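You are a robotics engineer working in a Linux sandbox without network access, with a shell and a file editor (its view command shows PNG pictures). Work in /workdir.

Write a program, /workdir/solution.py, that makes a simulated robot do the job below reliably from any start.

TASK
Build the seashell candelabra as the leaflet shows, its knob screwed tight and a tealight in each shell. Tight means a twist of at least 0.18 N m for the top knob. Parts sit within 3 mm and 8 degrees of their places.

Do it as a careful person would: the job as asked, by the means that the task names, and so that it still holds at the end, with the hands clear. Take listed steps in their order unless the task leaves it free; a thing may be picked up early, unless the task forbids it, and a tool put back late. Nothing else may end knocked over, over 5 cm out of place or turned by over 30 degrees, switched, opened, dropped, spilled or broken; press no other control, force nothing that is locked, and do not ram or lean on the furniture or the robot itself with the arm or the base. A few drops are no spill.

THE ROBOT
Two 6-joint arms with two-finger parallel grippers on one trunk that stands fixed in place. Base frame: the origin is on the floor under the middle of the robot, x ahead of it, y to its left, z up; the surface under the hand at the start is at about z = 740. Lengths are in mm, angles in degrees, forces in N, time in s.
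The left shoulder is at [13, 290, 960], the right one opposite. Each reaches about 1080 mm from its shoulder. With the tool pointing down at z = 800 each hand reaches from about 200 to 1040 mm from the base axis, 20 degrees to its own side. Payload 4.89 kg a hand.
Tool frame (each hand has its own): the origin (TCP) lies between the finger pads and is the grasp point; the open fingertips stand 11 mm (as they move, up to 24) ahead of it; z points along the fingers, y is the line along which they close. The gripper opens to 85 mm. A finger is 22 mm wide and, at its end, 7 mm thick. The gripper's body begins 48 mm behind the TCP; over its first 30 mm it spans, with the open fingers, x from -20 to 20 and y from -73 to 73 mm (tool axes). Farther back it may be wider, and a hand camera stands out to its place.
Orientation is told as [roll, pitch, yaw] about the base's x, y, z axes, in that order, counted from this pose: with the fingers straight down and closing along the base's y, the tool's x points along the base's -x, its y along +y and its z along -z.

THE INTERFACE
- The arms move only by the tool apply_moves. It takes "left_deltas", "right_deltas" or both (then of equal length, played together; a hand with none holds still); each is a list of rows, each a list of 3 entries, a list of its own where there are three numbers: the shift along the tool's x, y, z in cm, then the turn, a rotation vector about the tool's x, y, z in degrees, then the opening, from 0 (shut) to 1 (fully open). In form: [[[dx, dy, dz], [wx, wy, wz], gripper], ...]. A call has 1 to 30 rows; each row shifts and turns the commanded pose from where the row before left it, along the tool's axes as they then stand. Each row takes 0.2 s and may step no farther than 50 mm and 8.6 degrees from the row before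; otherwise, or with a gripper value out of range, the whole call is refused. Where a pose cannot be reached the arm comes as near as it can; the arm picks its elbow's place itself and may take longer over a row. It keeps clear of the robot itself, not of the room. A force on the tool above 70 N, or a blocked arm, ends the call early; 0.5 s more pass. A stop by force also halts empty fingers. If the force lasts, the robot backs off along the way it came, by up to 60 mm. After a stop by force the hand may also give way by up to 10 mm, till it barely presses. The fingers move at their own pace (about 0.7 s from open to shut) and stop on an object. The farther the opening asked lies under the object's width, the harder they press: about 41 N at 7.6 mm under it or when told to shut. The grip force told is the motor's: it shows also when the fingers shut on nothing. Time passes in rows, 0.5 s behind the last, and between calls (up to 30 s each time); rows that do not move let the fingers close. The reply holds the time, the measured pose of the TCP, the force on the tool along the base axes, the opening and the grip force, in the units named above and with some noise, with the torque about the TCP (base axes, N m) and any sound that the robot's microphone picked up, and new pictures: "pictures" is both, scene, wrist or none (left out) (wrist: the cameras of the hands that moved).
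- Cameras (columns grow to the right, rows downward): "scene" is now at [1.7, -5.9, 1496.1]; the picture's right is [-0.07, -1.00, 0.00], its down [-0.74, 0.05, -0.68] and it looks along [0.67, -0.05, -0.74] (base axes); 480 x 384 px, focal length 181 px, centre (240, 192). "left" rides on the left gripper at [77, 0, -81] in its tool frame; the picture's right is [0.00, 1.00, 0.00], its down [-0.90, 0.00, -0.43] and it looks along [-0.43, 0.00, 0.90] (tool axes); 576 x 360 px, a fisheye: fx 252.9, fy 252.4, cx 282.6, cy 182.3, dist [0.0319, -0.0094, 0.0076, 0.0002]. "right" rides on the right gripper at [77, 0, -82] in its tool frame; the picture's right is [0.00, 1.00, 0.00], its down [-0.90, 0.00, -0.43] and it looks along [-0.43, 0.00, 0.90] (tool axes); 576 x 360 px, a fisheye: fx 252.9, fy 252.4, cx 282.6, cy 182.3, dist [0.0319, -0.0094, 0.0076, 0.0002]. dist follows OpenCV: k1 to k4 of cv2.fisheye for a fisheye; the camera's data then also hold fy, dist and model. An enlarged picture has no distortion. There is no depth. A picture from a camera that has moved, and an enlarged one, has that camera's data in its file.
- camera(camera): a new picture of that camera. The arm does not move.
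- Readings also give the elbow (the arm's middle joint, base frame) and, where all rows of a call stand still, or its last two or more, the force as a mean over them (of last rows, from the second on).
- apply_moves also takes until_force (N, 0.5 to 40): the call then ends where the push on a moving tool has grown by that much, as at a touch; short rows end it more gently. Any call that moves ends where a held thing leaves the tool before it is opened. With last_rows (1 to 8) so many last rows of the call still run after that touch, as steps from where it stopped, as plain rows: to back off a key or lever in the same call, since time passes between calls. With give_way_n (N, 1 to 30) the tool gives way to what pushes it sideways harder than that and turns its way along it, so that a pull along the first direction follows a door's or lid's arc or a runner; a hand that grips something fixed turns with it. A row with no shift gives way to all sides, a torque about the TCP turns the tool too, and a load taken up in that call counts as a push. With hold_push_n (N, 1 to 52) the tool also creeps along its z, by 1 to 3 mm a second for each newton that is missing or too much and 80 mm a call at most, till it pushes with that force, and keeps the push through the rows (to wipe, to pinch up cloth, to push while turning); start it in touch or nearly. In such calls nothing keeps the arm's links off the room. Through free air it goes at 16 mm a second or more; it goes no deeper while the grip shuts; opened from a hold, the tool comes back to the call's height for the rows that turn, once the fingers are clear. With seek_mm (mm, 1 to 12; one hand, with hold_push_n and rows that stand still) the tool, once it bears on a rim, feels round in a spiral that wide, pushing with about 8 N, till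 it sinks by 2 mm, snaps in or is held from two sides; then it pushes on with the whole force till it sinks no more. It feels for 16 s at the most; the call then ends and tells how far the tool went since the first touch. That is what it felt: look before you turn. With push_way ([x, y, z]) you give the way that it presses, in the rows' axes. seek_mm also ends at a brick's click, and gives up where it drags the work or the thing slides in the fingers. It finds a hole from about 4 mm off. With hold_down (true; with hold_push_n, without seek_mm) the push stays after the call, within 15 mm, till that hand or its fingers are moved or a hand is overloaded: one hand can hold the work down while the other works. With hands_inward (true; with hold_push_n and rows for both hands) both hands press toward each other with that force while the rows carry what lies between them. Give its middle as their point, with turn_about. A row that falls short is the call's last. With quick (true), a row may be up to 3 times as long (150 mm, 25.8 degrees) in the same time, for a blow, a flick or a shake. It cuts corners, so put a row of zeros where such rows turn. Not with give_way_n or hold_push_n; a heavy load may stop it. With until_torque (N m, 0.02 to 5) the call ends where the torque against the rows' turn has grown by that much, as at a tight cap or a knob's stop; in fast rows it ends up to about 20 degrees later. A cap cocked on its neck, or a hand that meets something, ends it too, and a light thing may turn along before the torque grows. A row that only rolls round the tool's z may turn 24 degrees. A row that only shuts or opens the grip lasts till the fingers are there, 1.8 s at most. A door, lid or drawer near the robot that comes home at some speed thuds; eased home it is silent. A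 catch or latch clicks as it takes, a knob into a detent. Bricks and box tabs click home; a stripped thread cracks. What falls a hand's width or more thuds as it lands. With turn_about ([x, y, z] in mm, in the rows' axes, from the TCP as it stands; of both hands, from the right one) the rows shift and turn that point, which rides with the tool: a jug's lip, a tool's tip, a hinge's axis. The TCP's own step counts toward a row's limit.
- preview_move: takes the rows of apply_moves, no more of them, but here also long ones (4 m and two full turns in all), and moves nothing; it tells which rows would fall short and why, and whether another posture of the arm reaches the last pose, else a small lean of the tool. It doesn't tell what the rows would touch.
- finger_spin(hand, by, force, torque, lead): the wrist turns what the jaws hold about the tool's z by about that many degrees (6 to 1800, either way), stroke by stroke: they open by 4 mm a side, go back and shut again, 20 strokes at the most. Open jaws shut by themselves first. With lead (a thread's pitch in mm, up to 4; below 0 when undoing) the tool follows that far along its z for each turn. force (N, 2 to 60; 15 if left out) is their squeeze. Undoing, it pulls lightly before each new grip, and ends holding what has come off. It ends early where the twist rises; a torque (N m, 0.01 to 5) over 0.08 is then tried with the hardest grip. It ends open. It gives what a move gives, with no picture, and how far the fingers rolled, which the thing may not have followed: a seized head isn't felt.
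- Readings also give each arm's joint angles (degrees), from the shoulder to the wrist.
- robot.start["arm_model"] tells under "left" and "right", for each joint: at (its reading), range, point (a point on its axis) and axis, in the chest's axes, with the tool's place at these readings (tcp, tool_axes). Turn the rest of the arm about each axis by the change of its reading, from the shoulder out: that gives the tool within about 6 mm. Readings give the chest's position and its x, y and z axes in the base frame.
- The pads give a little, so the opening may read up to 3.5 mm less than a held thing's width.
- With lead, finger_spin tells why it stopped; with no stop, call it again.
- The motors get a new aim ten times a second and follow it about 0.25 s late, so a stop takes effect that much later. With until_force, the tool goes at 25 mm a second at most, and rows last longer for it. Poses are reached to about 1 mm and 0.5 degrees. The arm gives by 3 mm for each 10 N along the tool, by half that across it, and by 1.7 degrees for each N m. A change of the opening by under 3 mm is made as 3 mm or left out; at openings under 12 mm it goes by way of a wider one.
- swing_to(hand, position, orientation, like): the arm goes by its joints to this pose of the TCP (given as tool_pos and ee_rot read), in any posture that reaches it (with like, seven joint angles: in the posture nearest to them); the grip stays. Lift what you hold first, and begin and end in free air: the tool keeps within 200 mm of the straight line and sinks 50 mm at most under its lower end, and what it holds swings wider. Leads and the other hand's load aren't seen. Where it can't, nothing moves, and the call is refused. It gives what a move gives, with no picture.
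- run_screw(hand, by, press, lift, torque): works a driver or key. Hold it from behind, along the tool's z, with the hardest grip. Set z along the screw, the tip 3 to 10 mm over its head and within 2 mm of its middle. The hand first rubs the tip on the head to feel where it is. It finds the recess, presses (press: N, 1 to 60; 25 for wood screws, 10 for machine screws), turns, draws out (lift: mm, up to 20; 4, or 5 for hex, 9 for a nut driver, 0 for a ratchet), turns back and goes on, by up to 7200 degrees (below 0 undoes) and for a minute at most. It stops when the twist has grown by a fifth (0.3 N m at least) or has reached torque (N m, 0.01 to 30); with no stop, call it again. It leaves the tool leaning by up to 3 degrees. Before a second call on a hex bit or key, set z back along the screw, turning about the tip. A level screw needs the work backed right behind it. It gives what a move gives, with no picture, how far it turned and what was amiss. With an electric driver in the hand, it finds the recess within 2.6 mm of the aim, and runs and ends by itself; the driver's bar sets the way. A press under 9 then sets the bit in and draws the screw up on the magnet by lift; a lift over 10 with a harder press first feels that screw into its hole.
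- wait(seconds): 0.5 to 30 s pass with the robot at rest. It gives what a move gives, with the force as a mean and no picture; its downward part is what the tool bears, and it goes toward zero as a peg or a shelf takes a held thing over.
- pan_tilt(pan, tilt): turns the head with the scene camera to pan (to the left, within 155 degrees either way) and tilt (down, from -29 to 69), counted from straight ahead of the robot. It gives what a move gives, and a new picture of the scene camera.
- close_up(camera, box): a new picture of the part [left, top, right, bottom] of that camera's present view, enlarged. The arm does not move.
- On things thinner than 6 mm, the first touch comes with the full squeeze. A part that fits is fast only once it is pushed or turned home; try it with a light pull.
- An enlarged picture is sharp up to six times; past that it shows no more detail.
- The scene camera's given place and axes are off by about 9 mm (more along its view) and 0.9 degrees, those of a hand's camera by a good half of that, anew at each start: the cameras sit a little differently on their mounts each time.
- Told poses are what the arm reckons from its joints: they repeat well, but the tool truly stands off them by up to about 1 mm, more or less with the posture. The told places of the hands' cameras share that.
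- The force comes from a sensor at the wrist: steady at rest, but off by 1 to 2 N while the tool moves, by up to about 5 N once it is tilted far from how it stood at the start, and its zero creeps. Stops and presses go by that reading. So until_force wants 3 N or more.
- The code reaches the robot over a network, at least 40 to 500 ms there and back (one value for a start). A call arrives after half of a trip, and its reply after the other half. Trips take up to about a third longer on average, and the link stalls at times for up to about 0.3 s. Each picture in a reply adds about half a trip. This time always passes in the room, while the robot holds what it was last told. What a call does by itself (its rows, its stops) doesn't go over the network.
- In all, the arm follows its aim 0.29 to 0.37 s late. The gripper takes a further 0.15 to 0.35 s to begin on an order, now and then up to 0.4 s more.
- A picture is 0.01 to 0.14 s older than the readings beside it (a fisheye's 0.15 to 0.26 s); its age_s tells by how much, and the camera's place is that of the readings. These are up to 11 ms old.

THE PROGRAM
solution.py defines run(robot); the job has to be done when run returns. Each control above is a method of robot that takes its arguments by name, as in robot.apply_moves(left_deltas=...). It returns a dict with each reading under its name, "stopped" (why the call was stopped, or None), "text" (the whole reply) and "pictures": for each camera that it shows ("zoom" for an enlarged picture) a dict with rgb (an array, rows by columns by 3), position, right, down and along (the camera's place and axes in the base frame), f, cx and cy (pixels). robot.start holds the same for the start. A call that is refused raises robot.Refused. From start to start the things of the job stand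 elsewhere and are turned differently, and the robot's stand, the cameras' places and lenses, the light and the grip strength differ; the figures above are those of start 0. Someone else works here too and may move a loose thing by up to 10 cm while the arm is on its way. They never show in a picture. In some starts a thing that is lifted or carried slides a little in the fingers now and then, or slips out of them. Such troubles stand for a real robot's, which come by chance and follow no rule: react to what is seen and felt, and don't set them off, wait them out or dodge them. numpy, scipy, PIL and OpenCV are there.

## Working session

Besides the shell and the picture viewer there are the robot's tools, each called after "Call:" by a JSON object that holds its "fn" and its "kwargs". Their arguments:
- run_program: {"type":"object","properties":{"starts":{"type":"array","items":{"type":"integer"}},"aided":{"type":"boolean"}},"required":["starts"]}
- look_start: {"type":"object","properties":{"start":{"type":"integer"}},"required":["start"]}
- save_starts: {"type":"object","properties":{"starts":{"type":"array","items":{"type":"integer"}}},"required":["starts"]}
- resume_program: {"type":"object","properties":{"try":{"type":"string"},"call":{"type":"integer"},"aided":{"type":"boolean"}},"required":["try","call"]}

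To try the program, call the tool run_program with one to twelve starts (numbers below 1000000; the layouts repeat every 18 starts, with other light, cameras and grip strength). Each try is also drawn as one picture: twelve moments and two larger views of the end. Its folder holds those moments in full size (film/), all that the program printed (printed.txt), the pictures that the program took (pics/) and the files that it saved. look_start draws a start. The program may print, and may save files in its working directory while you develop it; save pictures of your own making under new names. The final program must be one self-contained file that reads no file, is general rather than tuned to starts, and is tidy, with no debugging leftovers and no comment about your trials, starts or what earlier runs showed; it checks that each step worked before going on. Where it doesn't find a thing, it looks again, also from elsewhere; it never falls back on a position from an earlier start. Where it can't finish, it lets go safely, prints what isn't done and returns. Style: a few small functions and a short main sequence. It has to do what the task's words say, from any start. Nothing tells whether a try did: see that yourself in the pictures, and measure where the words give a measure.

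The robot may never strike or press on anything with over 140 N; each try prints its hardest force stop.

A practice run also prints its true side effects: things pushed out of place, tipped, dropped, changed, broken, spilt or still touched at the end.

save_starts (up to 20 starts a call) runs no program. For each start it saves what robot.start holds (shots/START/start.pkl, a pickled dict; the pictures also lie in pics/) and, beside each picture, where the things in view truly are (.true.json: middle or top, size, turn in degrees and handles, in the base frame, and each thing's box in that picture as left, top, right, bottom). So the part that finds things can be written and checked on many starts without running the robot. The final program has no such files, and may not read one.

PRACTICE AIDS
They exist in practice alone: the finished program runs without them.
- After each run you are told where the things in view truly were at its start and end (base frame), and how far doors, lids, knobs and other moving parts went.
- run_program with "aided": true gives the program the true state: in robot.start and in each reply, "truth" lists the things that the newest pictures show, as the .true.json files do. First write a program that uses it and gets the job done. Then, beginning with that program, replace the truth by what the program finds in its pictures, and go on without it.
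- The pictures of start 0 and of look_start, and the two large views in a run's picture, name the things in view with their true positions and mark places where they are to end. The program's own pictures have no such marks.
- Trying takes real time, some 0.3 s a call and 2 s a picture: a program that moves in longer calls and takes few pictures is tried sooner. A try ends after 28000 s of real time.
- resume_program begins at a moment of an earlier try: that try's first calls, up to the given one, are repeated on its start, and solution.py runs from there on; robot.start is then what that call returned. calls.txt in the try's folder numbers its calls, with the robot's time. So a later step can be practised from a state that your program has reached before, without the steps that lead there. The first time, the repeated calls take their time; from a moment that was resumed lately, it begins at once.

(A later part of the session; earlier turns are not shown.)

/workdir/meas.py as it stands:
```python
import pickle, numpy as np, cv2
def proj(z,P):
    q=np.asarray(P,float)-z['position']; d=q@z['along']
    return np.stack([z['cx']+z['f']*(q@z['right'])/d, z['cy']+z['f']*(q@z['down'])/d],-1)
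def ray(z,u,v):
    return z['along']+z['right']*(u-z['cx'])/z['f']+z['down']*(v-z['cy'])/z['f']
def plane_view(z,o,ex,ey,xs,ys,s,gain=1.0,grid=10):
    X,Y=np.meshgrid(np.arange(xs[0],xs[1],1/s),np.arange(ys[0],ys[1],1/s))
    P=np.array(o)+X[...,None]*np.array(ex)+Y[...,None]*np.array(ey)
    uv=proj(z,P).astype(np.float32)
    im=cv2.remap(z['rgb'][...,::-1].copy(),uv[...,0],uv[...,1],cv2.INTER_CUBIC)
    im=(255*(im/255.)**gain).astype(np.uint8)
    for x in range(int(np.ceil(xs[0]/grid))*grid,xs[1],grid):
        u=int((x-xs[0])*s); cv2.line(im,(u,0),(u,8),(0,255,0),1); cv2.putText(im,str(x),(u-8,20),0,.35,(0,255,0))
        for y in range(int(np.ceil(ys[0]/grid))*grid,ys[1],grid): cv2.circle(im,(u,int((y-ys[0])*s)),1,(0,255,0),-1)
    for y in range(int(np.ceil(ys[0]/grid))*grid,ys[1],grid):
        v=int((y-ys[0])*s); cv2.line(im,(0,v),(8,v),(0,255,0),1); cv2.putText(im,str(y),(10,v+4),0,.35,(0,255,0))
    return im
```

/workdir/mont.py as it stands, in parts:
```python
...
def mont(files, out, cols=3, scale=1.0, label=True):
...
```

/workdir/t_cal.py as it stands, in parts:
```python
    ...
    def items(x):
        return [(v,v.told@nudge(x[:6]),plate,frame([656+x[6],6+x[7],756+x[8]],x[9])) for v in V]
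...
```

```bash
cd /workdir; ls; ls runs; cat src/a_geom.py
```

```text
__pycache__
dev.py
meas.py
mont.py
pics
runs
shots
solution.py
src
start0
t4.py
t5.py
t_cal.py
t_cal2.py
t_cal3.py
t_lib.py
tmp
002_start1
003_start0
004_start0
004_start1
004_start2
004_start3
004_start4
004_start5
004_start6
004_start7
004_start8
005_start0
006_start0
007_start3
008_start0
008_start1
008_start10
008_start11
008_start2
008_start3
008_start4
008_start5
008_start6
008_start7
008_start8
008_start9
009_start12
009_start13
009_start14
009_start15
009_start16
009_start17
import cv2
import numpy as np
from scipy import ndimage
from scipy.spatial import ConvexHull
from scipy.spatial.transform import Rotation

# ---------------------------------------------------------------- frames (4 x 4, mm and degrees)

UP = np.array([0.0, 0.0, 1.0])


def frame(pos=(0, 0, 0), yaw=0.0, pitch=0.0, roll=0.0):
    cy, cp, cr = np.cos(np.radians([yaw, pitch, roll]))
    sy, sp, sr = np.sin(np.radians([yaw, pitch, roll]))
    return np.array([[cy * cp, cy * sp * sr - sy * cr, cy * sp * cr + sy * sr, pos[0]],
                     [sy * cp, sy * sp * sr + cy * cr, sy * sp * cr - cy * sr, pos[1]],
                     [-sp, cp * sr, cp * cr, pos[2]],
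                     [0, 0, 0, 1.0]])


def nudge(v):
    """The frame of a shift v[:3] and a rotation vector v[3:]."""
    T = frame(v[:3])
    T[:3, :3] = cv2.Rodrigues(np.radians(np.asarray(v[3:], float)))[0]
    return T


def inv(T):
    return np.linalg.inv(T)


def carry(T, pts):
    return np.asarray(pts, float) @ T[:3, :3].T + T[:3, 3]


def shifted(T, by):
    return frame(by) @ T


def yaw_of(T):
    return np.degrees(np.arctan2(T[1, 0], T[0, 0]))


def lean_of(T):
    return np.degrees(np.arccos(np.clip(T[2, 2], -1, 1)))


def wrap(angle, period=360.0):
    return (angle + period / 2) % period - period / 2


def heading(yaw):
    return np.array([np.cos(np.radians(yaw)), np.sin(np.radians(yaw)), 0.0])


def tool_frame(pos, yaw=0.0, tilt=0.0):
    """Fingers down, then tilted so that they point along `yaw`, the camera trailing below."""
    return frame(pos, yaw, 180 - tilt)


def norm(v):
    return np.linalg.norm(v, axis=-1)


# ---------------------------------------------------------------- shapes

def ring(radius, z, x=0.0, n=36):
    a = np.arange(n) * 2 * np.pi / n
    return np.c_[x + radius * np.cos(a), radius * np.sin(a), np.full(n, z)]


def square(half, z):
    return np.array([[half, half, z], [-half, half, z], [-half, -half, z], [half, -half, z]])


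class Solid:
    """The convex hull of some points, with its faces and edges."""

    def __init__(self, *pts, drawn=True):
        pts = np.vstack(pts).astype(float)
        hull = ConvexHull(pts)
        self.corners = pts[hull.vertices]
        self.planes = np.unique(hull.equations.round(5), axis=0)
        edges = [(*np.delete(s, k), i, j) for i, s in enumerate(hull.simplices)
                 for k, j in enumerate(hull.neighbors[i]) if j > i]
        a, b, i, j = np.array(edges).T
        bend = np.sum(hull.equations[i, :3] * hull.equations[j, :3], axis=1)
        keep = (bend < 0.9999) & drawn
        self.ends = np.stack([pts[a], pts[b]], axis=1)[keep]
        self.sides = np.stack([hull.equations[i], hull.equations[j]], axis=1)[keep]
        self.sharp = bend[keep] < 0.8

    def edges(self, eye):
        facing = self.sides @ np.append(eye, 1) > 0
        return self.ends[(facing[:, 0] != facing[:, 1]) | (facing[:, 0] & self.sharp)]

    def hides(self, eye, pts, slack=0.1):
        """Which sight lines from the eye to the points pass through the solid."""
        start = self.planes @ np.append(eye, 1) + slack
        rate = (pts - eye) @ self.planes[:, :3].T + 1e-12
        t = -start / rate
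        enter = np.where(rate < 0, t, 0).max(axis=1)
        leave = np.where(rate > 0, t, 1).min(axis=1)
        return np.maximum(enter, 0) < np.minimum(leave, 1)


def block(x, y, z, **kw):
    return Solid([[a, b, c] for a in x for b in y for c in z], **kw)


def turned(*profile, x=0.0, **kw):
    return Solid(*[ring(r, z, x) for r, z in profile], **kw)


def loop(pts):
    return np.stack([pts, np.roll(pts, -1, axis=0)], axis=1)


def spread(ends, spacing):
    """Evenly spaced points on line pieces, and the pieces' directions there."""
    along = ends[:, 1] - ends[:, 0]
    length = norm(along)
    total = np.cumsum(length)
    at = np.arange(spacing / 2, total[-1], spacing)
    k = np.searchsorted(total, at)
    return ends[k, 1] - along[k] * ((total[k] - at) / length[k])[:, None], along[k] / length[k, None]


class Shape:
    """Convex solids, and rims (closed lines that face up)."""

    def __init__(self, solids, rims=(), floor=1.0):
        self.solids, self.rims, self.floor = solids, [loop(r) for r in rims], floor

    def outline(self, eye, spacing):
        """Points and directions of the edges that an eye sees, without those on the floor."""
        ends = [s.edges(eye) for s in self.solids]
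        ends += [r for r in self.rims if eye[2] > r[..., 2].max()]
        pts, along = spread(np.vstack(ends), spacing)
        seen = pts[:, 2] > self.floor
        for s in self.solids:
            seen &= ~s.hides(eye, pts)
        return pts[seen], along[seen]
```

```bash
cd /workdir; cat src/c_view.py; cat t_lib.py; cat dev.py; cat solution.py
```

```text
# ---------------------------------------------------------------- pictures and edge fitting

class View:
    """An undistorted picture. `cover` lists (frame, solid) of what may hide things in it."""

    def __init__(self, pic, mount=np.eye(4), cover=()):
        self.rgb, self.f, self.centre = pic["rgb"], pic["f"], np.array([pic["cx"], pic["cy"]]) - 0.5
        self.told = frame(pic["position"])
        axes = np.column_stack([pic["right"], pic["down"], pic["along"]])
        self.told[:3, :3] = Rotation.from_matrix(axes).as_matrix()
        self.pose, self.cover = self.told @ mount, list(cover)
        self.log = cv2.GaussianBlur(np.log(self.rgb.astype(np.float32) + 12), (0, 0), 0.9)
        self.slope = [cv2.Sobel(self.log, -1, *d, scale=1 / 8) for d in ((1, 0), (0, 1))]

    def project(self, pts, pose=None):
        q = carry(inv(self.pose if pose is None else pose), pts)
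        return self.centre + self.f * q[..., :2] / np.maximum(q[..., 2:], 1e-3)

    def inside(self, px, margin=2):
        size = np.array(self.rgb.shape[1::-1])
        return np.all((px >= margin) & (px < size - 1 - margin), axis=-1)

    def px_per_mm(self, point):
        return self.f / norm(point - self.pose[:3, 3])

    def sample(self, image, px):
        px = px.astype(np.float32)
        return cv2.remap(image, px[..., 0], px[..., 1], cv2.INTER_LINEAR)

    def strength(self, px, normal):
        """How sharply the colour changes at the pixels (rows by columns) along the rows' normals."""
        gx, gy = (self.sample(g, px) for g in self.slope)
        return norm(gx * normal[:, :1, None] + gy * normal[:, 1:, None])

    def edges(self, shape, T, spacing):
        """The shape's visible edge points: in its own frame, as pixels, and their normals."""
        eye = self.pose[:3, 3]
        pts, along = shape.outline(carry(inv(T), eye), spacing)
        px = self.project(carry(T, pts))
        seen = self.inside(px)
        for F, solid in self.cover:
            seen &= ~solid.hides(carry(inv(F), eye), carry(inv(F) @ T, pts))
        tangent = self.project(carry(T, pts + 0.1 * along)) - px
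        normal = tangent[:, ::-1] * [1, -1] / (norm(tangent)[:, None] + 1e-9)
        return pts[seen], px[seen], normal[seen]

    def snap(self, px, normal, reach):
        """For each pixel, the offset along its normal to the best edge within reach, and if there is one."""
        if len(px) == 0:
            return np.zeros(0), np.zeros(0, bool)
        t = np.arange(-np.ceil(reach) - 1, np.ceil(reach) + 1.1, 0.5)
        g = self.strength(px[:, None] + t[:, None] * normal[:, None], normal)
        g = ndimage.gaussian_filter1d(g, 1.0, axis=1)
        a, b, c = g[:, :-2], g[:, 1:-1], g[:, 2:]
        worth = np.where((b >= a) & (b > c) & (b > EDGE_MIN), np.sqrt(b), 0)
        worth = worth * np.exp(-(t[1:-1] / reach) ** 2)
        rows, k = np.arange(len(px)), worth.argmax(axis=1)
        a, b, c = a[rows, k], b[rows, k], c[rows, k]
        return t[k + 1] + 0.25 * (a - c) / np.minimum(a - 2 * b + c, -1e-9), worth[rows, k] > 0


EDGE_MIN = 0.02


def fit_edges(items, x0, prior, reaches, spacing=1.5):
    """Fits parameters so that shapes lie on the pictures' edges.

    items(x) lists (view, camera pose, shape, frame); prior is how far each parameter may stray;
    reaches are the search widths in mm. Returns the parameters and the share of edges that match.
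    """
    x, prior = np.array(x0, float), np.asarray(prior, float)
    for reach in reaches:
        marks, widths, total = [], [], 0
        for view, pose, shape, T in items(x):
            view.pose = pose
            pts, px, normal = view.edges(shape, T, spacing)
            width = max(reach * view.px_per_mm(T[:3, 3]), 1.5)
            offset, found = view.snap(px, normal, width)
            marks.append((pts[found], (px + offset[:, None] * normal)[found], normal[found]))
            widths.append(np.full(found.sum(), width))
            total += len(pts)
        widths = np.concatenate(widths)

        def misses(x):
            return np.concatenate([np.sum((view.project(carry(T, pts), pose) - px) * normal, axis=1)
                                   for (view, pose, _, T), (pts, px, normal) in zip(items(x), marks)]) / widths

        miss = misses(x)
        J = np.column_stack([(misses(x + d) - miss) / 0.01 for d in 0.01 * np.eye(len(x))])
        step = np.zeros(len(x))
        for scale in (1.0, 0.6, 0.4, 0.3, 0.3):
            w = 1 / (scale ** 2 + (miss + J @ step) ** 2)
            step = -np.linalg.solve(J.T * w @ J + np.diag(prior ** -2), J.T * w @ miss + (x - x0) / prior ** 2)
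        x = x + step
    return x, np.sum(np.abs(miss + J @ step) < 0.6) / max(total, 20)
import pickle,sys,time
exec(open('/workdir/src/a_geom.py').read()); exec(open('/workdir/src/c_view.py').read())
from mont import mont
from meas import plane_view
np.set_printoptions(precision=2,suppress=True,linewidth=200)
N=frame([77,0,-81.3])@frame(pitch=-25.5)@frame(yaw=90)
def mk(entry,mount=np.eye(4)):
    z,(p,R)=entry
    v=View(z)
    tool=v.told@inv(N); tool[:3,3]=p
    v.tool=tool; v.told=tool@N; v.pose=v.told@mount
    return v
def draw(view,shape,T,sp=1.5,g=0.6,im=None):
    if im is None: im=(255*(view.rgb[...,::-1]/255.)**g).astype(np.uint8).copy()
    pts,px,n=view.edges(shape,T,sp)
    for p in px: cv2.circle(im,(int(p[0]*8),int(p[1]*8)),6,(0,255,0),-1,cv2.LINE_AA,3)
    return im
def pv(v,*a,**k):
    z=dict(rgb=v.rgb,f=v.f,cx=v.centre[0],cy=v.centre[1],position=v.pose[:3,3],right=v.pose[:3,0],down=v.pose[:3,1],along=v.pose[:3,2])
    return plane_view(z,*a,**k)
import numpy as np, pickle, cv2
from scipy.spatial.transform import Rotation as Rot
R0 = np.diag([-1.,1,-1])
def rot(yaw=0, tilt=0, roll=0):
    # tilt>0: fingers point forward (camera underneath)
    return Rot.from_euler('ZYX',[yaw,-tilt,roll],degrees=True).as_matrix()@R0
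def pose(r,h):
    return np.array(r[h+'_tool_pos'],float), Rot.from_euler('xyz',r[h+'_ee_rot'],degrees=True).as_matrix()@R0
def rows_to(p,R,p1,R1,g,step=40,turn=8):
    rv=Rot.from_matrix(R.T@R1).as_rotvec()
    n=int(max(1,np.ceil(np.linalg.norm(p1-p)/step),np.ceil(np.degrees(np.linalg.norm(rv))/turn)))
    out=[]
    for i in range(n):
        Ri=R@Rot.from_rotvec(rv*i/n).as_matrix()
        out.append([(Ri.T@(p1-p)/n/10).tolist(),np.degrees(rv/n).tolist(),g])
    return out
class D:
    def __init__(s,robot):
        s.robot=robot; s.r=robot.start; s.g={'left':1,'right':1}; s.n=0; s.log={}
    def go(s,h,p1,R1,g=None,step=40,**kw):
        if g is not None: s.g[h]=g
        p,R=pose(s.r,h)
        rows=rows_to(p,R,np.array(p1,float),R1,s.g[h],step)
        for i in range(0,len(rows),30):
            s.r=s.robot.apply_moves(**{h+'_deltas':rows[i:i+30]},**kw)
        return s.r
    def grip(s,h,g):
        s.g[h]=g
        s.r=s.robot.apply_moves(**{h+'_deltas':[[[0,0,0],[0,0,0],g]]*5}); return s.r
    def px(s,h,P):
        p,R=pose(s.r,h)
        q=R.T@(np.array(P,float)-p)-np.array([77,0,-81.3])
        c=np.array([q[1],q@[-.902,0,-.432],q@[-.432,0,.902]])
        th=np.arctan2(np.hypot(*c[:2]),c[2]); td=th*(1+.0319*th**2-.0094*th**4+.0076*th**6)
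        return np.array([282.6,182.3])+252.7*td*c[:2]/max(np.hypot(*c[:2]),1e-9)
    def zoom(s,h,P,k=6,name=None):
        u,v=s.px(h,P); w,hh=288/k,180/k
        u=np.clip(u,w,576-w); v=np.clip(v,hh,360-hh)
        r=s.robot.close_up(camera=h,box=[u-w,v-hh,u+w,v+hh])
        z=r['pictures']['zoom']
        if name:
            s.log[name]=(z,pose(s.r,h)); cv2.imwrite(name+'.png',z['rgb'][...,::-1])
        return z
    def save(s): pickle.dump(s.log,open('log.pkl','wb'))
import sys; sys.path.insert(0,'/workdir')
from dev import *
from meas import proj
def run(robot):
    d=D(robot); s=robot.start
    truth={(t['name'],tuple(t['centre'])):t for t in s['truth']}
    def both(tl,tr):
        rl=rows_to(*pose(d.r,'left'),np.array(tl,float),rot(),1,1e9); 
        n=14
        def rr(h,t):
            p,R=pose(d.r,h); return [[(R.T@(np.array(t)-p)/n/10).tolist(),[0,0,0],1]]*n
        d.r=robot.apply_moves(left_deltas=rr('left',tl),right_deltas=rr('right',tr))
        if d.r['stopped']: print(d.r['stopped'])
    both([400,300,1230],[400,-300,1230])
    r=robot.pan_tilt(pan=0,tilt=48); c=r['pictures']['scene']; d.log['scene']=c
    for i,(x0,x1) in enumerate([(230,720),(640,1300)]):
        for j,(y0,y1) in enumerate([(170,700),(-270,270),(-700,-170)]):
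            px=proj(c,[[x,y,750] for x in (x0,x1) for y in (y0,y1)])
            lo=np.maximum(px.min(0),0); hi=np.minimum(px.max(0),[480,384])
            r=robot.close_up(camera='scene',box=[*lo,*hi]); d.log[f'tile{i}{j}']=r['pictures']['zoom']
            for t in r['truth']: truth[(t['name'],tuple(t['centre']))]=t
    def aim(h,pts,name,m=8):
        px=np.array([d.px(h,p) for p in pts]); lo=np.clip(px.min(0)-m,0,None); hi=np.minimum(px.max(0)+m,[576,360])
        r=robot.close_up(camera=h,box=[*lo,*hi]); d.log[name]=(r['pictures']['zoom'],pose(d.r,h)); d.log[name+'_op']=d.r[h+'_opening']; d.log[name+'_truth']=r['truth']
        for t in r['truth']: truth[(t['name'],tuple(t['centre']))]=t
    def go(h,p,R,g=None):
        d.go(h,p,R,g)
        if d.r['stopped']: print(d.r['stopped'])
        d.r=robot.wait(seconds=0.5)
    B=np.array([t['centre'] for t in truth.values() if t['name']=='candelabra base'][0]); B[2]=740
    for h,sg in (('left',1),('right',-1)):
        a=-25*sg
        for k,(yaw,t,g) in enumerate([(a,0,1),(a+60,0,.4),(a-60,20,.7)]):
            e=np.array([np.cos(np.radians(yaw)),np.sin(np.radians(yaw)),0]); r0=np.array([np.cos(np.radians(a)),np.sin(np.radians(a)),0])
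            go(h,B+[0,0,235]-20*e-35*r0,rot(yaw,t),g)
            p,R=pose(d.r,h)
            aim(h,[B+[x,y,20] for x in (-95,95) for y in (-95,95)]+[p+R@[11,y,z] for y in (-55,55) for z in (-25,20)],f'{h}_cal{k}')
        go(h,[min(B[0],700),250*sg,1020],rot(0,0),1)
        aim(h,[[x,y*sg,740] for x in (min(B[0],700)-130,min(B[0],700)+350) for y in (0,520)],f'{h}_over')
        kinds=('spacer bead','driftwood arm','top knob') if h=='left' else ('shell dish','tealight','top knob')
        n=0
        for t in sorted(truth.values(),key=lambda t:t['name']):
            P=np.array(t['centre'])
            if t['name'] in kinds and -60<P[1]*sg<330 and P[0]<840 and norm(P[:2]-B[:2])>170 and n<3 and np.random.rand()<0.8:
                n+=1
                go(h,[P[0]+20,P[1],980],rot(0,0)); go(h,[P[0]+20,P[1],860],rot(0,0))
                aim(h,[P+[x,y,0] for x in (-80,80) for y in (-80,80)],f'{h}_look{n}',0); d.log[f'{h}_look{n}_t']=t
                go(h,[P[0]+20,P[1],980],rot(0,0))
        go(h,[400,300*sg,1230],rot())
    d.log['truth']=list(truth.values()); d.log['start']={k:v for k,v in s.items() if k!='pictures'}
    d.save()
def norm(v): return np.linalg.norm(v)
```

```bash
cd /workdir; cat > tmp/v1.py <<'E'
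import sys; sys.path.insert(0,'/workdir')
from t_lib import *
L=pickle.load(open('runs/008_start0/log.pkl','rb'))
print([k for k in L])
for t in L['truth']: print(t)
ims=[L[f'tile{i}{j}']['rgb'][...,::-1] for i in (1,0) for j in range(3)]
mont(ims,'tmp/a.png',3,1.0)
E
python3 tmp/v1.py; cat mont.py; cat meas.py
```

```text
['scene', 'tile00', 'tile01', 'tile02', 'tile10', 'tile11', 'tile12', 'left_cal0', 'left_cal0_op', 'left_cal0_truth', 'left_cal1', 'left_cal1_op', 'left_cal1_truth', 'left_cal2', 'left_cal2_op', 'left_cal2_truth', 'left_over', 'left_over_op', 'left_over_truth', 'left_look1', 'left_look1_op', 'left_look1_truth', 'left_look1_t', 'left_look2', 'left_look2_op', 'left_look2_truth', 'left_look2_t', 'left_look3', 'left_look3_op', 'left_look3_truth', 'left_look3_t', 'right_cal0', 'right_cal0_op', 'right_cal0_truth', 'right_cal1', 'right_cal1_op', 'right_cal1_truth', 'right_cal2', 'right_cal2_op', 'right_cal2_truth', 'right_over', 'right_over_op', 'right_over_truth', 'right_look1', 'right_look1_op', 'right_look1_truth', 'right_look1_t', 'right_look2', 'right_look2_op', 'right_look2_truth', 'right_look2_t', 'right_look3', 'right_look3_op', 'right_look3_truth', 'right_look3_t', 'truth', 'start']
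{'name': 'candelabra base', 'centre': [656.0, 6.0, 826.0], 'size': [150.0, 150.0, 173.0], 'yaw': 0.0, 'tilt': 0, 'foot_top_z': [740.0, 913.0]}
{'name': 'spacer bead', 'centre': [556.0, 167.0, 750.0], 'size': [29.0, 29.0, 20.0], 'yaw': -53.0, 'tilt': 0, 'foot_top_z': [740.0, 760.0]}
{'name': 'driftwood arm', 'centre': [857.0, -35.0, 751.0], 'size': [114.0, 30.0, 23.0], 'yaw': -15.0, 'tilt': 0, 'foot_top_z': [740.0, 763.0]}
{'name': 'shell dish', 'centre': [1047.0, -491.0, 750.0], 'size': [54.0, 56.0, 20.0], 'yaw': -57.0, 'tilt': 0, 'foot_top_z': [740.0, 760.0]}
{'name': 'tealight', 'centre': [706.0, -254.0, 748.0], 'size': [38.0, 38.0, 16.0], 'yaw': 144.0, 'tilt': 0, 'foot_top_z': [740.0, 756.0]}
{'name': 'spacer bead', 'centre': [764.0, 431.0, 750.0], 'size': [29.0, 29.0, 20.0], 'yaw': 131.0, 'tilt': 0, 'foot_top_z': [740.0, 760.0]}
{'name': 'driftwood arm', 'centre': [827.0, 213.0, 751.0], 'size': [114.0, 30.0, 23.0], 'yaw': -109.0, 'tilt': 0, 'foot_top_z': [740.0, 763.0]}
{'name': 'shell dish', 'centre': [586.0, -157.0, 750.0], 'size': [54.0, 56.0, 20.0], 'yaw': 52.0, 'tilt': 0, 'foot_top_z': [740.0, 760.0]}
{'name': 'tealight', 'centre': [770.0, -474.0, 748.0], 'size': [38.0, 38.0, 16.0], 'yaw': -143.0, 'tilt': 0, 'foot_top_z': [740.0, 756.0]}
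{'name': 'spacer bead', 'centre': [660.0, 215.0, 750.0], 'size': [29.0, 29.0, 20.0], 'yaw': -68.0, 'tilt': 0, 'foot_top_z': [740.0, 760.0]}
{'name': 'driftwood arm', 'centre': [730.0, 321.0, 751.0], 'size': [114.0, 30.0, 23.0], 'yaw': -161.0, 'tilt': 0, 'foot_top_z': [740.0, 763.0]}
{'name': 'shell dish', 'centre': [887.0, -446.0, 750.0], 'size': [54.0, 56.0, 20.0], 'yaw': 94.0, 'tilt': 0, 'foot_top_z': [740.0, 760.0]}
{'name': 'spacer bead', 'centre': [838.0, 37.0, 750.0], 'size': [29.0, 29.0, 20.0], 'yaw': 72.0, 'tilt': 0, 'foot_top_z': [740.0, 760.0]}
{'name': 'driftwood arm', 'centre': [893.0, 369.0, 751.0], 'size': [114.0, 30.0, 23.0], 'yaw': 117.0, 'tilt': 0, 'foot_top_z': [740.0, 763.0]}
{'name': 'shell dish', 'centre': [777.0, -132.0, 750.0], 'size': [54.0, 56.0, 20.0], 'yaw': 124.0, 'tilt': 0, 'foot_top_z': [740.0, 760.0]}
{'name': 'tealight', 'centre': [772.0, -345.0, 748.0], 'size': [38.0, 38.0, 16.0], 'yaw': 12.0, 'tilt': 0, 'foot_top_z': [740.0, 756.0]}
{'name': 'tealight', 'centre': [854.0, -123.0, 748.0], 'size': [38.0, 38.0, 16.0], 'yaw': -102.0, 'tilt': 0, 'foot_top_z': [740.0, 756.0]}
import sys, cv2, numpy as np
def mont(files, out, cols=3, scale=1.0, label=True):
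    ims=[]
    for f in files:
        a=cv2.imread(f) if isinstance(f,str) else f
        a=cv2.resize(a,None,fx=scale,fy=scale,interpolation=cv2.INTER_CUBIC if scale>1 else cv2.INTER_AREA)
        if label and isinstance(f,str):
            t='/'.join([p for p in f.split('/') if p not in('runs','pics','workdir','')])[-28:]
            cv2.putText(a,t,(3,12),cv2.FONT_HERSHEY_SIMPLEX,0.4,(0,255,0),1)
        ims.append(a)
    h=max(a.shape[0] for a in ims); w=max(a.shape[1] for a in ims)
    rows=(len(ims)+cols-1)//cols
    M=np.zeros((rows*h,cols*w,3),np.uint8)
    for i,a in enumerate(ims):
        M[i//cols*h:i//cols*h+a.shape[0], i%cols*w:i%cols*w+a.shape[1]]=a
    cv2.imwrite(out,M)
if __name__=='__main__':
    mont(sys.argv[4:],sys.argv[1],int(sys.argv[2]),float(sys.argv[3]))
import pickle, numpy as np, cv2
def proj(z,P):
    q=np.asarray(P,float)-z['position']; d=q@z['along']
    return np.stack([z['cx']+z['f']*(q@z['right'])/d, z['cy']+z['f']*(q@z['down'])/d],-1)
def ray(z,u,v):
    return z['along']+z['right']*(u-z['cx'])/z['f']+z['down']*(v-z['cy'])/z['f']
def plane_view(z,o,ex,ey,xs,ys,s,gain=1.0,grid=10):
    X,Y=np.meshgrid(np.arange(xs[0],xs[1],1/s),np.arange(ys[0],ys[1],1/s))
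    P=np.array(o)+X[...,None]*np.array(ex)+Y[...,None]*np.array(ey)
    uv=proj(z,P).astype(np.float32)
    im=cv2.remap(z['rgb'][...,::-1].copy(),uv[...,0],uv[...,1],cv2.INTER_CUBIC)
    im=(255*(im/255.)**gain).astype(np.uint8)
    for x in range(int(np.ceil(xs[0]/grid))*grid,xs[1],grid):
        u=int((x-xs[0])*s); cv2.line(im,(u,0),(u,8),(0,255,0),1); cv2.putText(im,str(x),(u-8,20),0,.35,(0,255,0))
        for y in range(int(np.ceil(ys[0]/grid))*grid,ys[1],grid): cv2.circle(im,(u,int((y-ys[0])*s)),1,(0,255,0),-1)
    for y in range(int(np.ceil(ys[0]/grid))*grid,ys[1],grid):
        v=int((y-ys[0])*s); cv2.line(im,(0,v),(8,v),(0,255,0),1); cv2.putText(im,str(y),(10,v+4),0,.35,(0,255,0))
    return im
```

View /workdir/tmp/a.png

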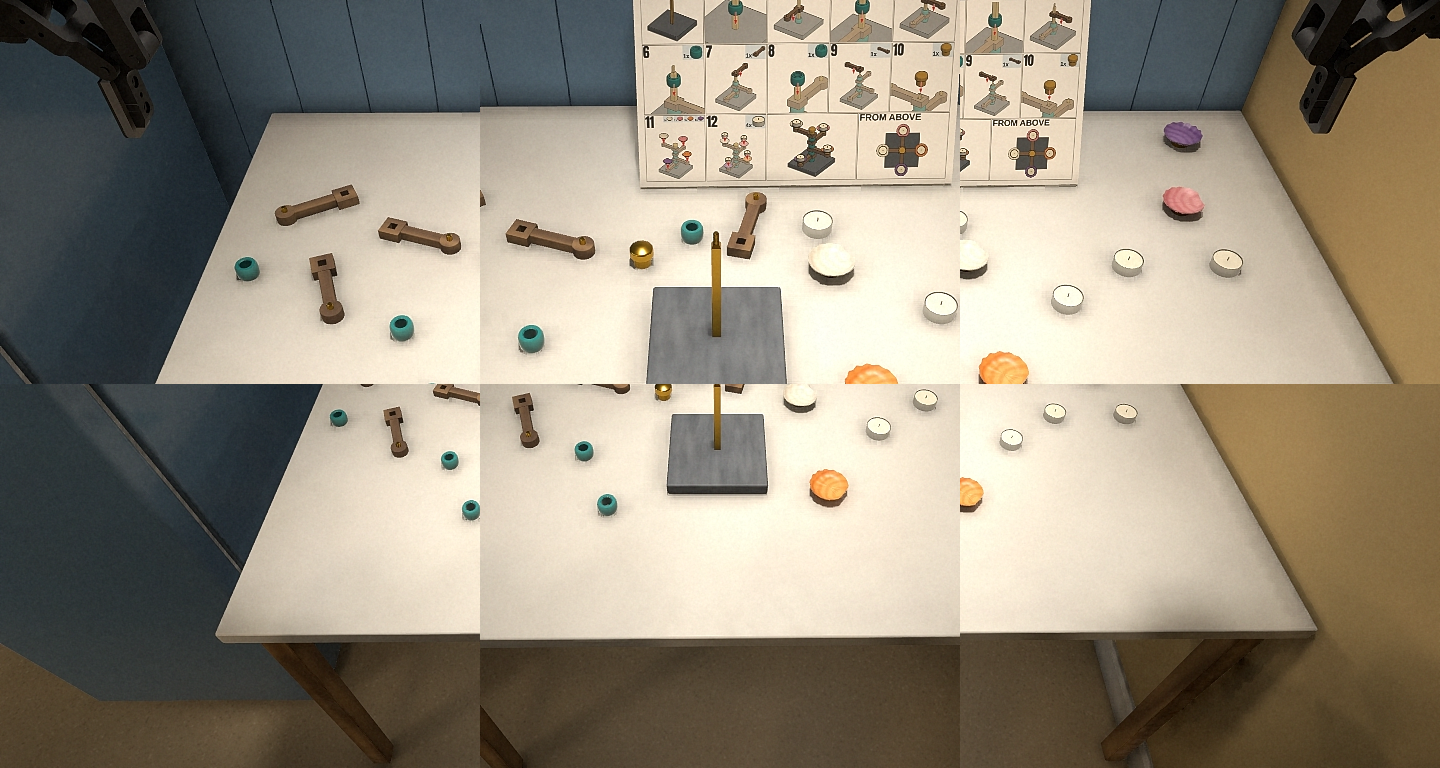

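```bash
cd /workdir; python3 - <<'E'
import pickle, numpy as np
np.set_printoptions(precision=3,suppress=True,linewidth=200)
L=pickle.load(open('runs/008_start0/log.pkl','rb'))
s=L['start']
for h in ('left','right'):
    m=s['arm_model'][h]
    print(h, {k:v for k,v in m.items() if k!='joints'})
    for j in m['joints']: print(j)
for k in L:
    if k.endswith('_truth'):
        for t in L[k]:
            if 'knob' in t['name']: print(k,t)
E
tail -30 runs/008_start0/calls.txt | cut -c1-200
```

```text
left {'at': [20.07, 11.72, 0.0, 88.36, 100.1, 90.03, 19.99], 'range': [[-170.0, 170.0], [-95.0, 112.0], [0.0, 0.0], [2.0, 164.0], [-66.0, 273.0], [-170.0, 170.0], [-175.0, 175.0]], 'point': [[60.0, 420.0, 0.0], [12.7, 290.4, 0.0], [12.7, 290.4, 0.0], [138.7, 383.8, 416.1], [501.2, 251.4, 347.6], [457.6, 132.1, 347.6], [551.6, 97.8, 247.6]], 'axis': [[0.0, 0.0, -1.0], [0.3431, 0.9393, 0.0], [0.0, 0.0, 0.0], [0.3431, 0.9393, 0.0], [-0.3431, -0.9393, 0.0], [0.9393, -0.3431, 0.0005], [-0.0006, -0.0003, 1.0]], 'slides': [False, False, False, False, False, False, False], 'tcp': [551.7, 97.8, 105.6], 'tool_axes': [[-1.0, 0.0014, -0.0006], [0.0014, 1.0, 0.0003], [0.0006, 0.0003, -1.0]]}
49 66.6 s close_up
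50 70.7 s apply_moves
51 71.9 s wait
52 72.1 s close_up
53 74.4 s apply_moves
54 75.6 s wait
55 75.8 s close_up
56 77.3 s apply_moves
57 78.5 s wait
58 80.1 s apply_moves
59 81.3 s wait
60 81.5 s close_up
61 83.2 s apply_moves
62 84.4 s wait
63 86.2 s apply_moves
64 87.4 s wait
65 89.0 s apply_moves
66 90.2 s wait
67 90.4 s close_up
68 91.9 s apply_moves
69 93.1 s wait
70 94.7 s apply_moves
71 95.9 s wait
72 97.3 s apply_moves
73 98.5 s wait
74 98.7 s close_up
75 100.4 s apply_moves
76 101.6 s wait
77 104.6 s apply_moves
78 105.8 s waitTraceback (most recent call last):
  File "<stdin>", line 8, in <module>
KeyError: 'joints'
```

```bash
cd /workdir; grep -l "top knob" -r shots/*/pics/*.json runs/*/pics/*.json 2>/dev/null | head -20; python3 - <<'E'
import pickle, numpy as np, glob
for k in range(18):
    L=pickle.load(open(glob.glob(f'runs/00[89]_start{k}/log.pkl')[0],'rb'))
    from collections import Counter
    c=Counter(t['name'] for t in L['truth'])
    b=[t for t in L['truth'] if t['name']=='candelabra base'][0]
    print(k,b['centre'],b['yaw'],list(c.values()),[t['centre'] for t in L['truth'] if 'knob' in t['name']])
print(L['start']['arm_model']['right'])
print(L['start'].keys())
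E
```

```text
0 [656.0, 6.0, 826.0] 0.0 [1, 4, 4, 4, 4] []
1 [678.0, -26.0, 826.0] -177.0 [1, 4, 4, 4, 3] []
2 [553.0, -87.0, 826.0] -96.0 [1, 4, 4, 4, 3] []
3 [860.0, 11.0, 826.0] -17.0 [1, 4, 4, 4, 3] []
4 [616.0, -110.0, 826.0] -90.0 [1, 4, 4, 4, 3] []
5 [835.0, 29.0, 826.0] -6.0 [1, 4, 4, 4, 3] []
6 [635.0, -25.0, 826.0] -96.0 [1, 4, 4, 4, 3] []
7 [394.0, -36.0, 826.0] 91.0 [1, 4, 4, 4, 3] []
8 [605.0, -13.0, 826.0] -87.0 [1, 4, 4, 4, 3] []
9 [654.0, -16.0, 826.0] 176.0 [1, 4, 4, 4, 3] []
10 [726.0, -73.0, 826.0] 78.0 [1, 4, 4, 4, 4] []
11 [790.0, 55.0, 826.0] -23.0 [1, 4, 4, 4, 3] []
12 [742.0, -121.0, 826.0] 164.0 [1, 4, 4, 4, 3] []
13 [807.0, -14.0, 826.0] 75.0 [1, 4, 4, 4, 3] []
14 [783.0, -1.0, 826.0] -91.0 [1, 4, 4, 4, 3] []
15 [582.0, -100.0, 826.0] 81.0 [1, 4, 4, 4, 3] []
16 [462.0, -15.0, 826.0] 108.0 [1, 4, 4, 4, 4] []
17 [744.0, -27.0, 826.0] -83.0 [1, 4, 4, 4, 3] []
{'at': [-13.23, -5.46, 0.0, 114.79, 109.31, 89.99, -13.26], 'range': [[-170.0, 170.0], [-95.0, 112.0], [0.0, 0.0], [2.0, 164.0], [-66.0, 273.0], [-170.0, 170.0], [-175.0, 175.0]], 'point': [[60.0, -420.0, 0.0], [91.6, -285.7, 0.0], [91.6, -285.7, 0.0], [22.2, -403.9, 423.1], [382.3, -488.6, 293.3], [411.4, -365.0, 293.3], [508.7, -387.9, 193.3]], 'axis': [[0.0, 0.0, 1.0], [0.2289, 0.9734, 0.0], [0.0, 0.0, 0.0], [0.2289, 0.9734, 0.0], [-0.2289, -0.9734, 0.0], [-0.9734, 0.2289, 0.0003], [-0.0002, 0.0002, -1.0]], 'slides': [False, False, False, False, False, False, False], 'tcp': [508.7, -387.8, 51.3], 'tool_axes': [[-1.0, -0.0004, 0.0002], [-0.0004, 1.0, 0.0002], [-0.0002, 0.0002, -1.0]]}
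dict_keys(['stopped', 'text', 'time_s', 'left_tool_pos', 'left_ee_rot', 'left_force', 'left_moment', 'left_opening', 'left_finger_force', 'left_joint angles', 'left_elbow', 'right_tool_pos', 'right_ee_rot', 'right_force', 'right_moment', 'right_opening', 'right_finger_force', 'right_joint angles', 'right_elbow', 'chest position', 'chest axes', 'head pan, tilt', 'truth', 'arm_model'])
```

```bash
cd /workdir; cat > tmp/v2.py <<'E'
import sys; sys.path.insert(0,'/workdir')
from t_lib import *
from meas import ray
L=pickle.load(open('runs/008_start0/log.pkl','rb'))
z=L['tile11']
def hit(u,v,h):
    d=ray(z,u,v); return z['position']+d*(h-z['position'][2])/d[2]
print(hit(161,254,755),hit(212,232,750))
ims=[L[k][0]['rgb'][...,::-1] for k in L if k.startswith(('left','right')) and isinstance(L[k],tuple)]
mont(ims,'tmp/a.png',5,.6)
E
python3 tmp/v2.py
```

```text
[784.25  97.33 755.  ] [830.05  35.63 750.  ]
```

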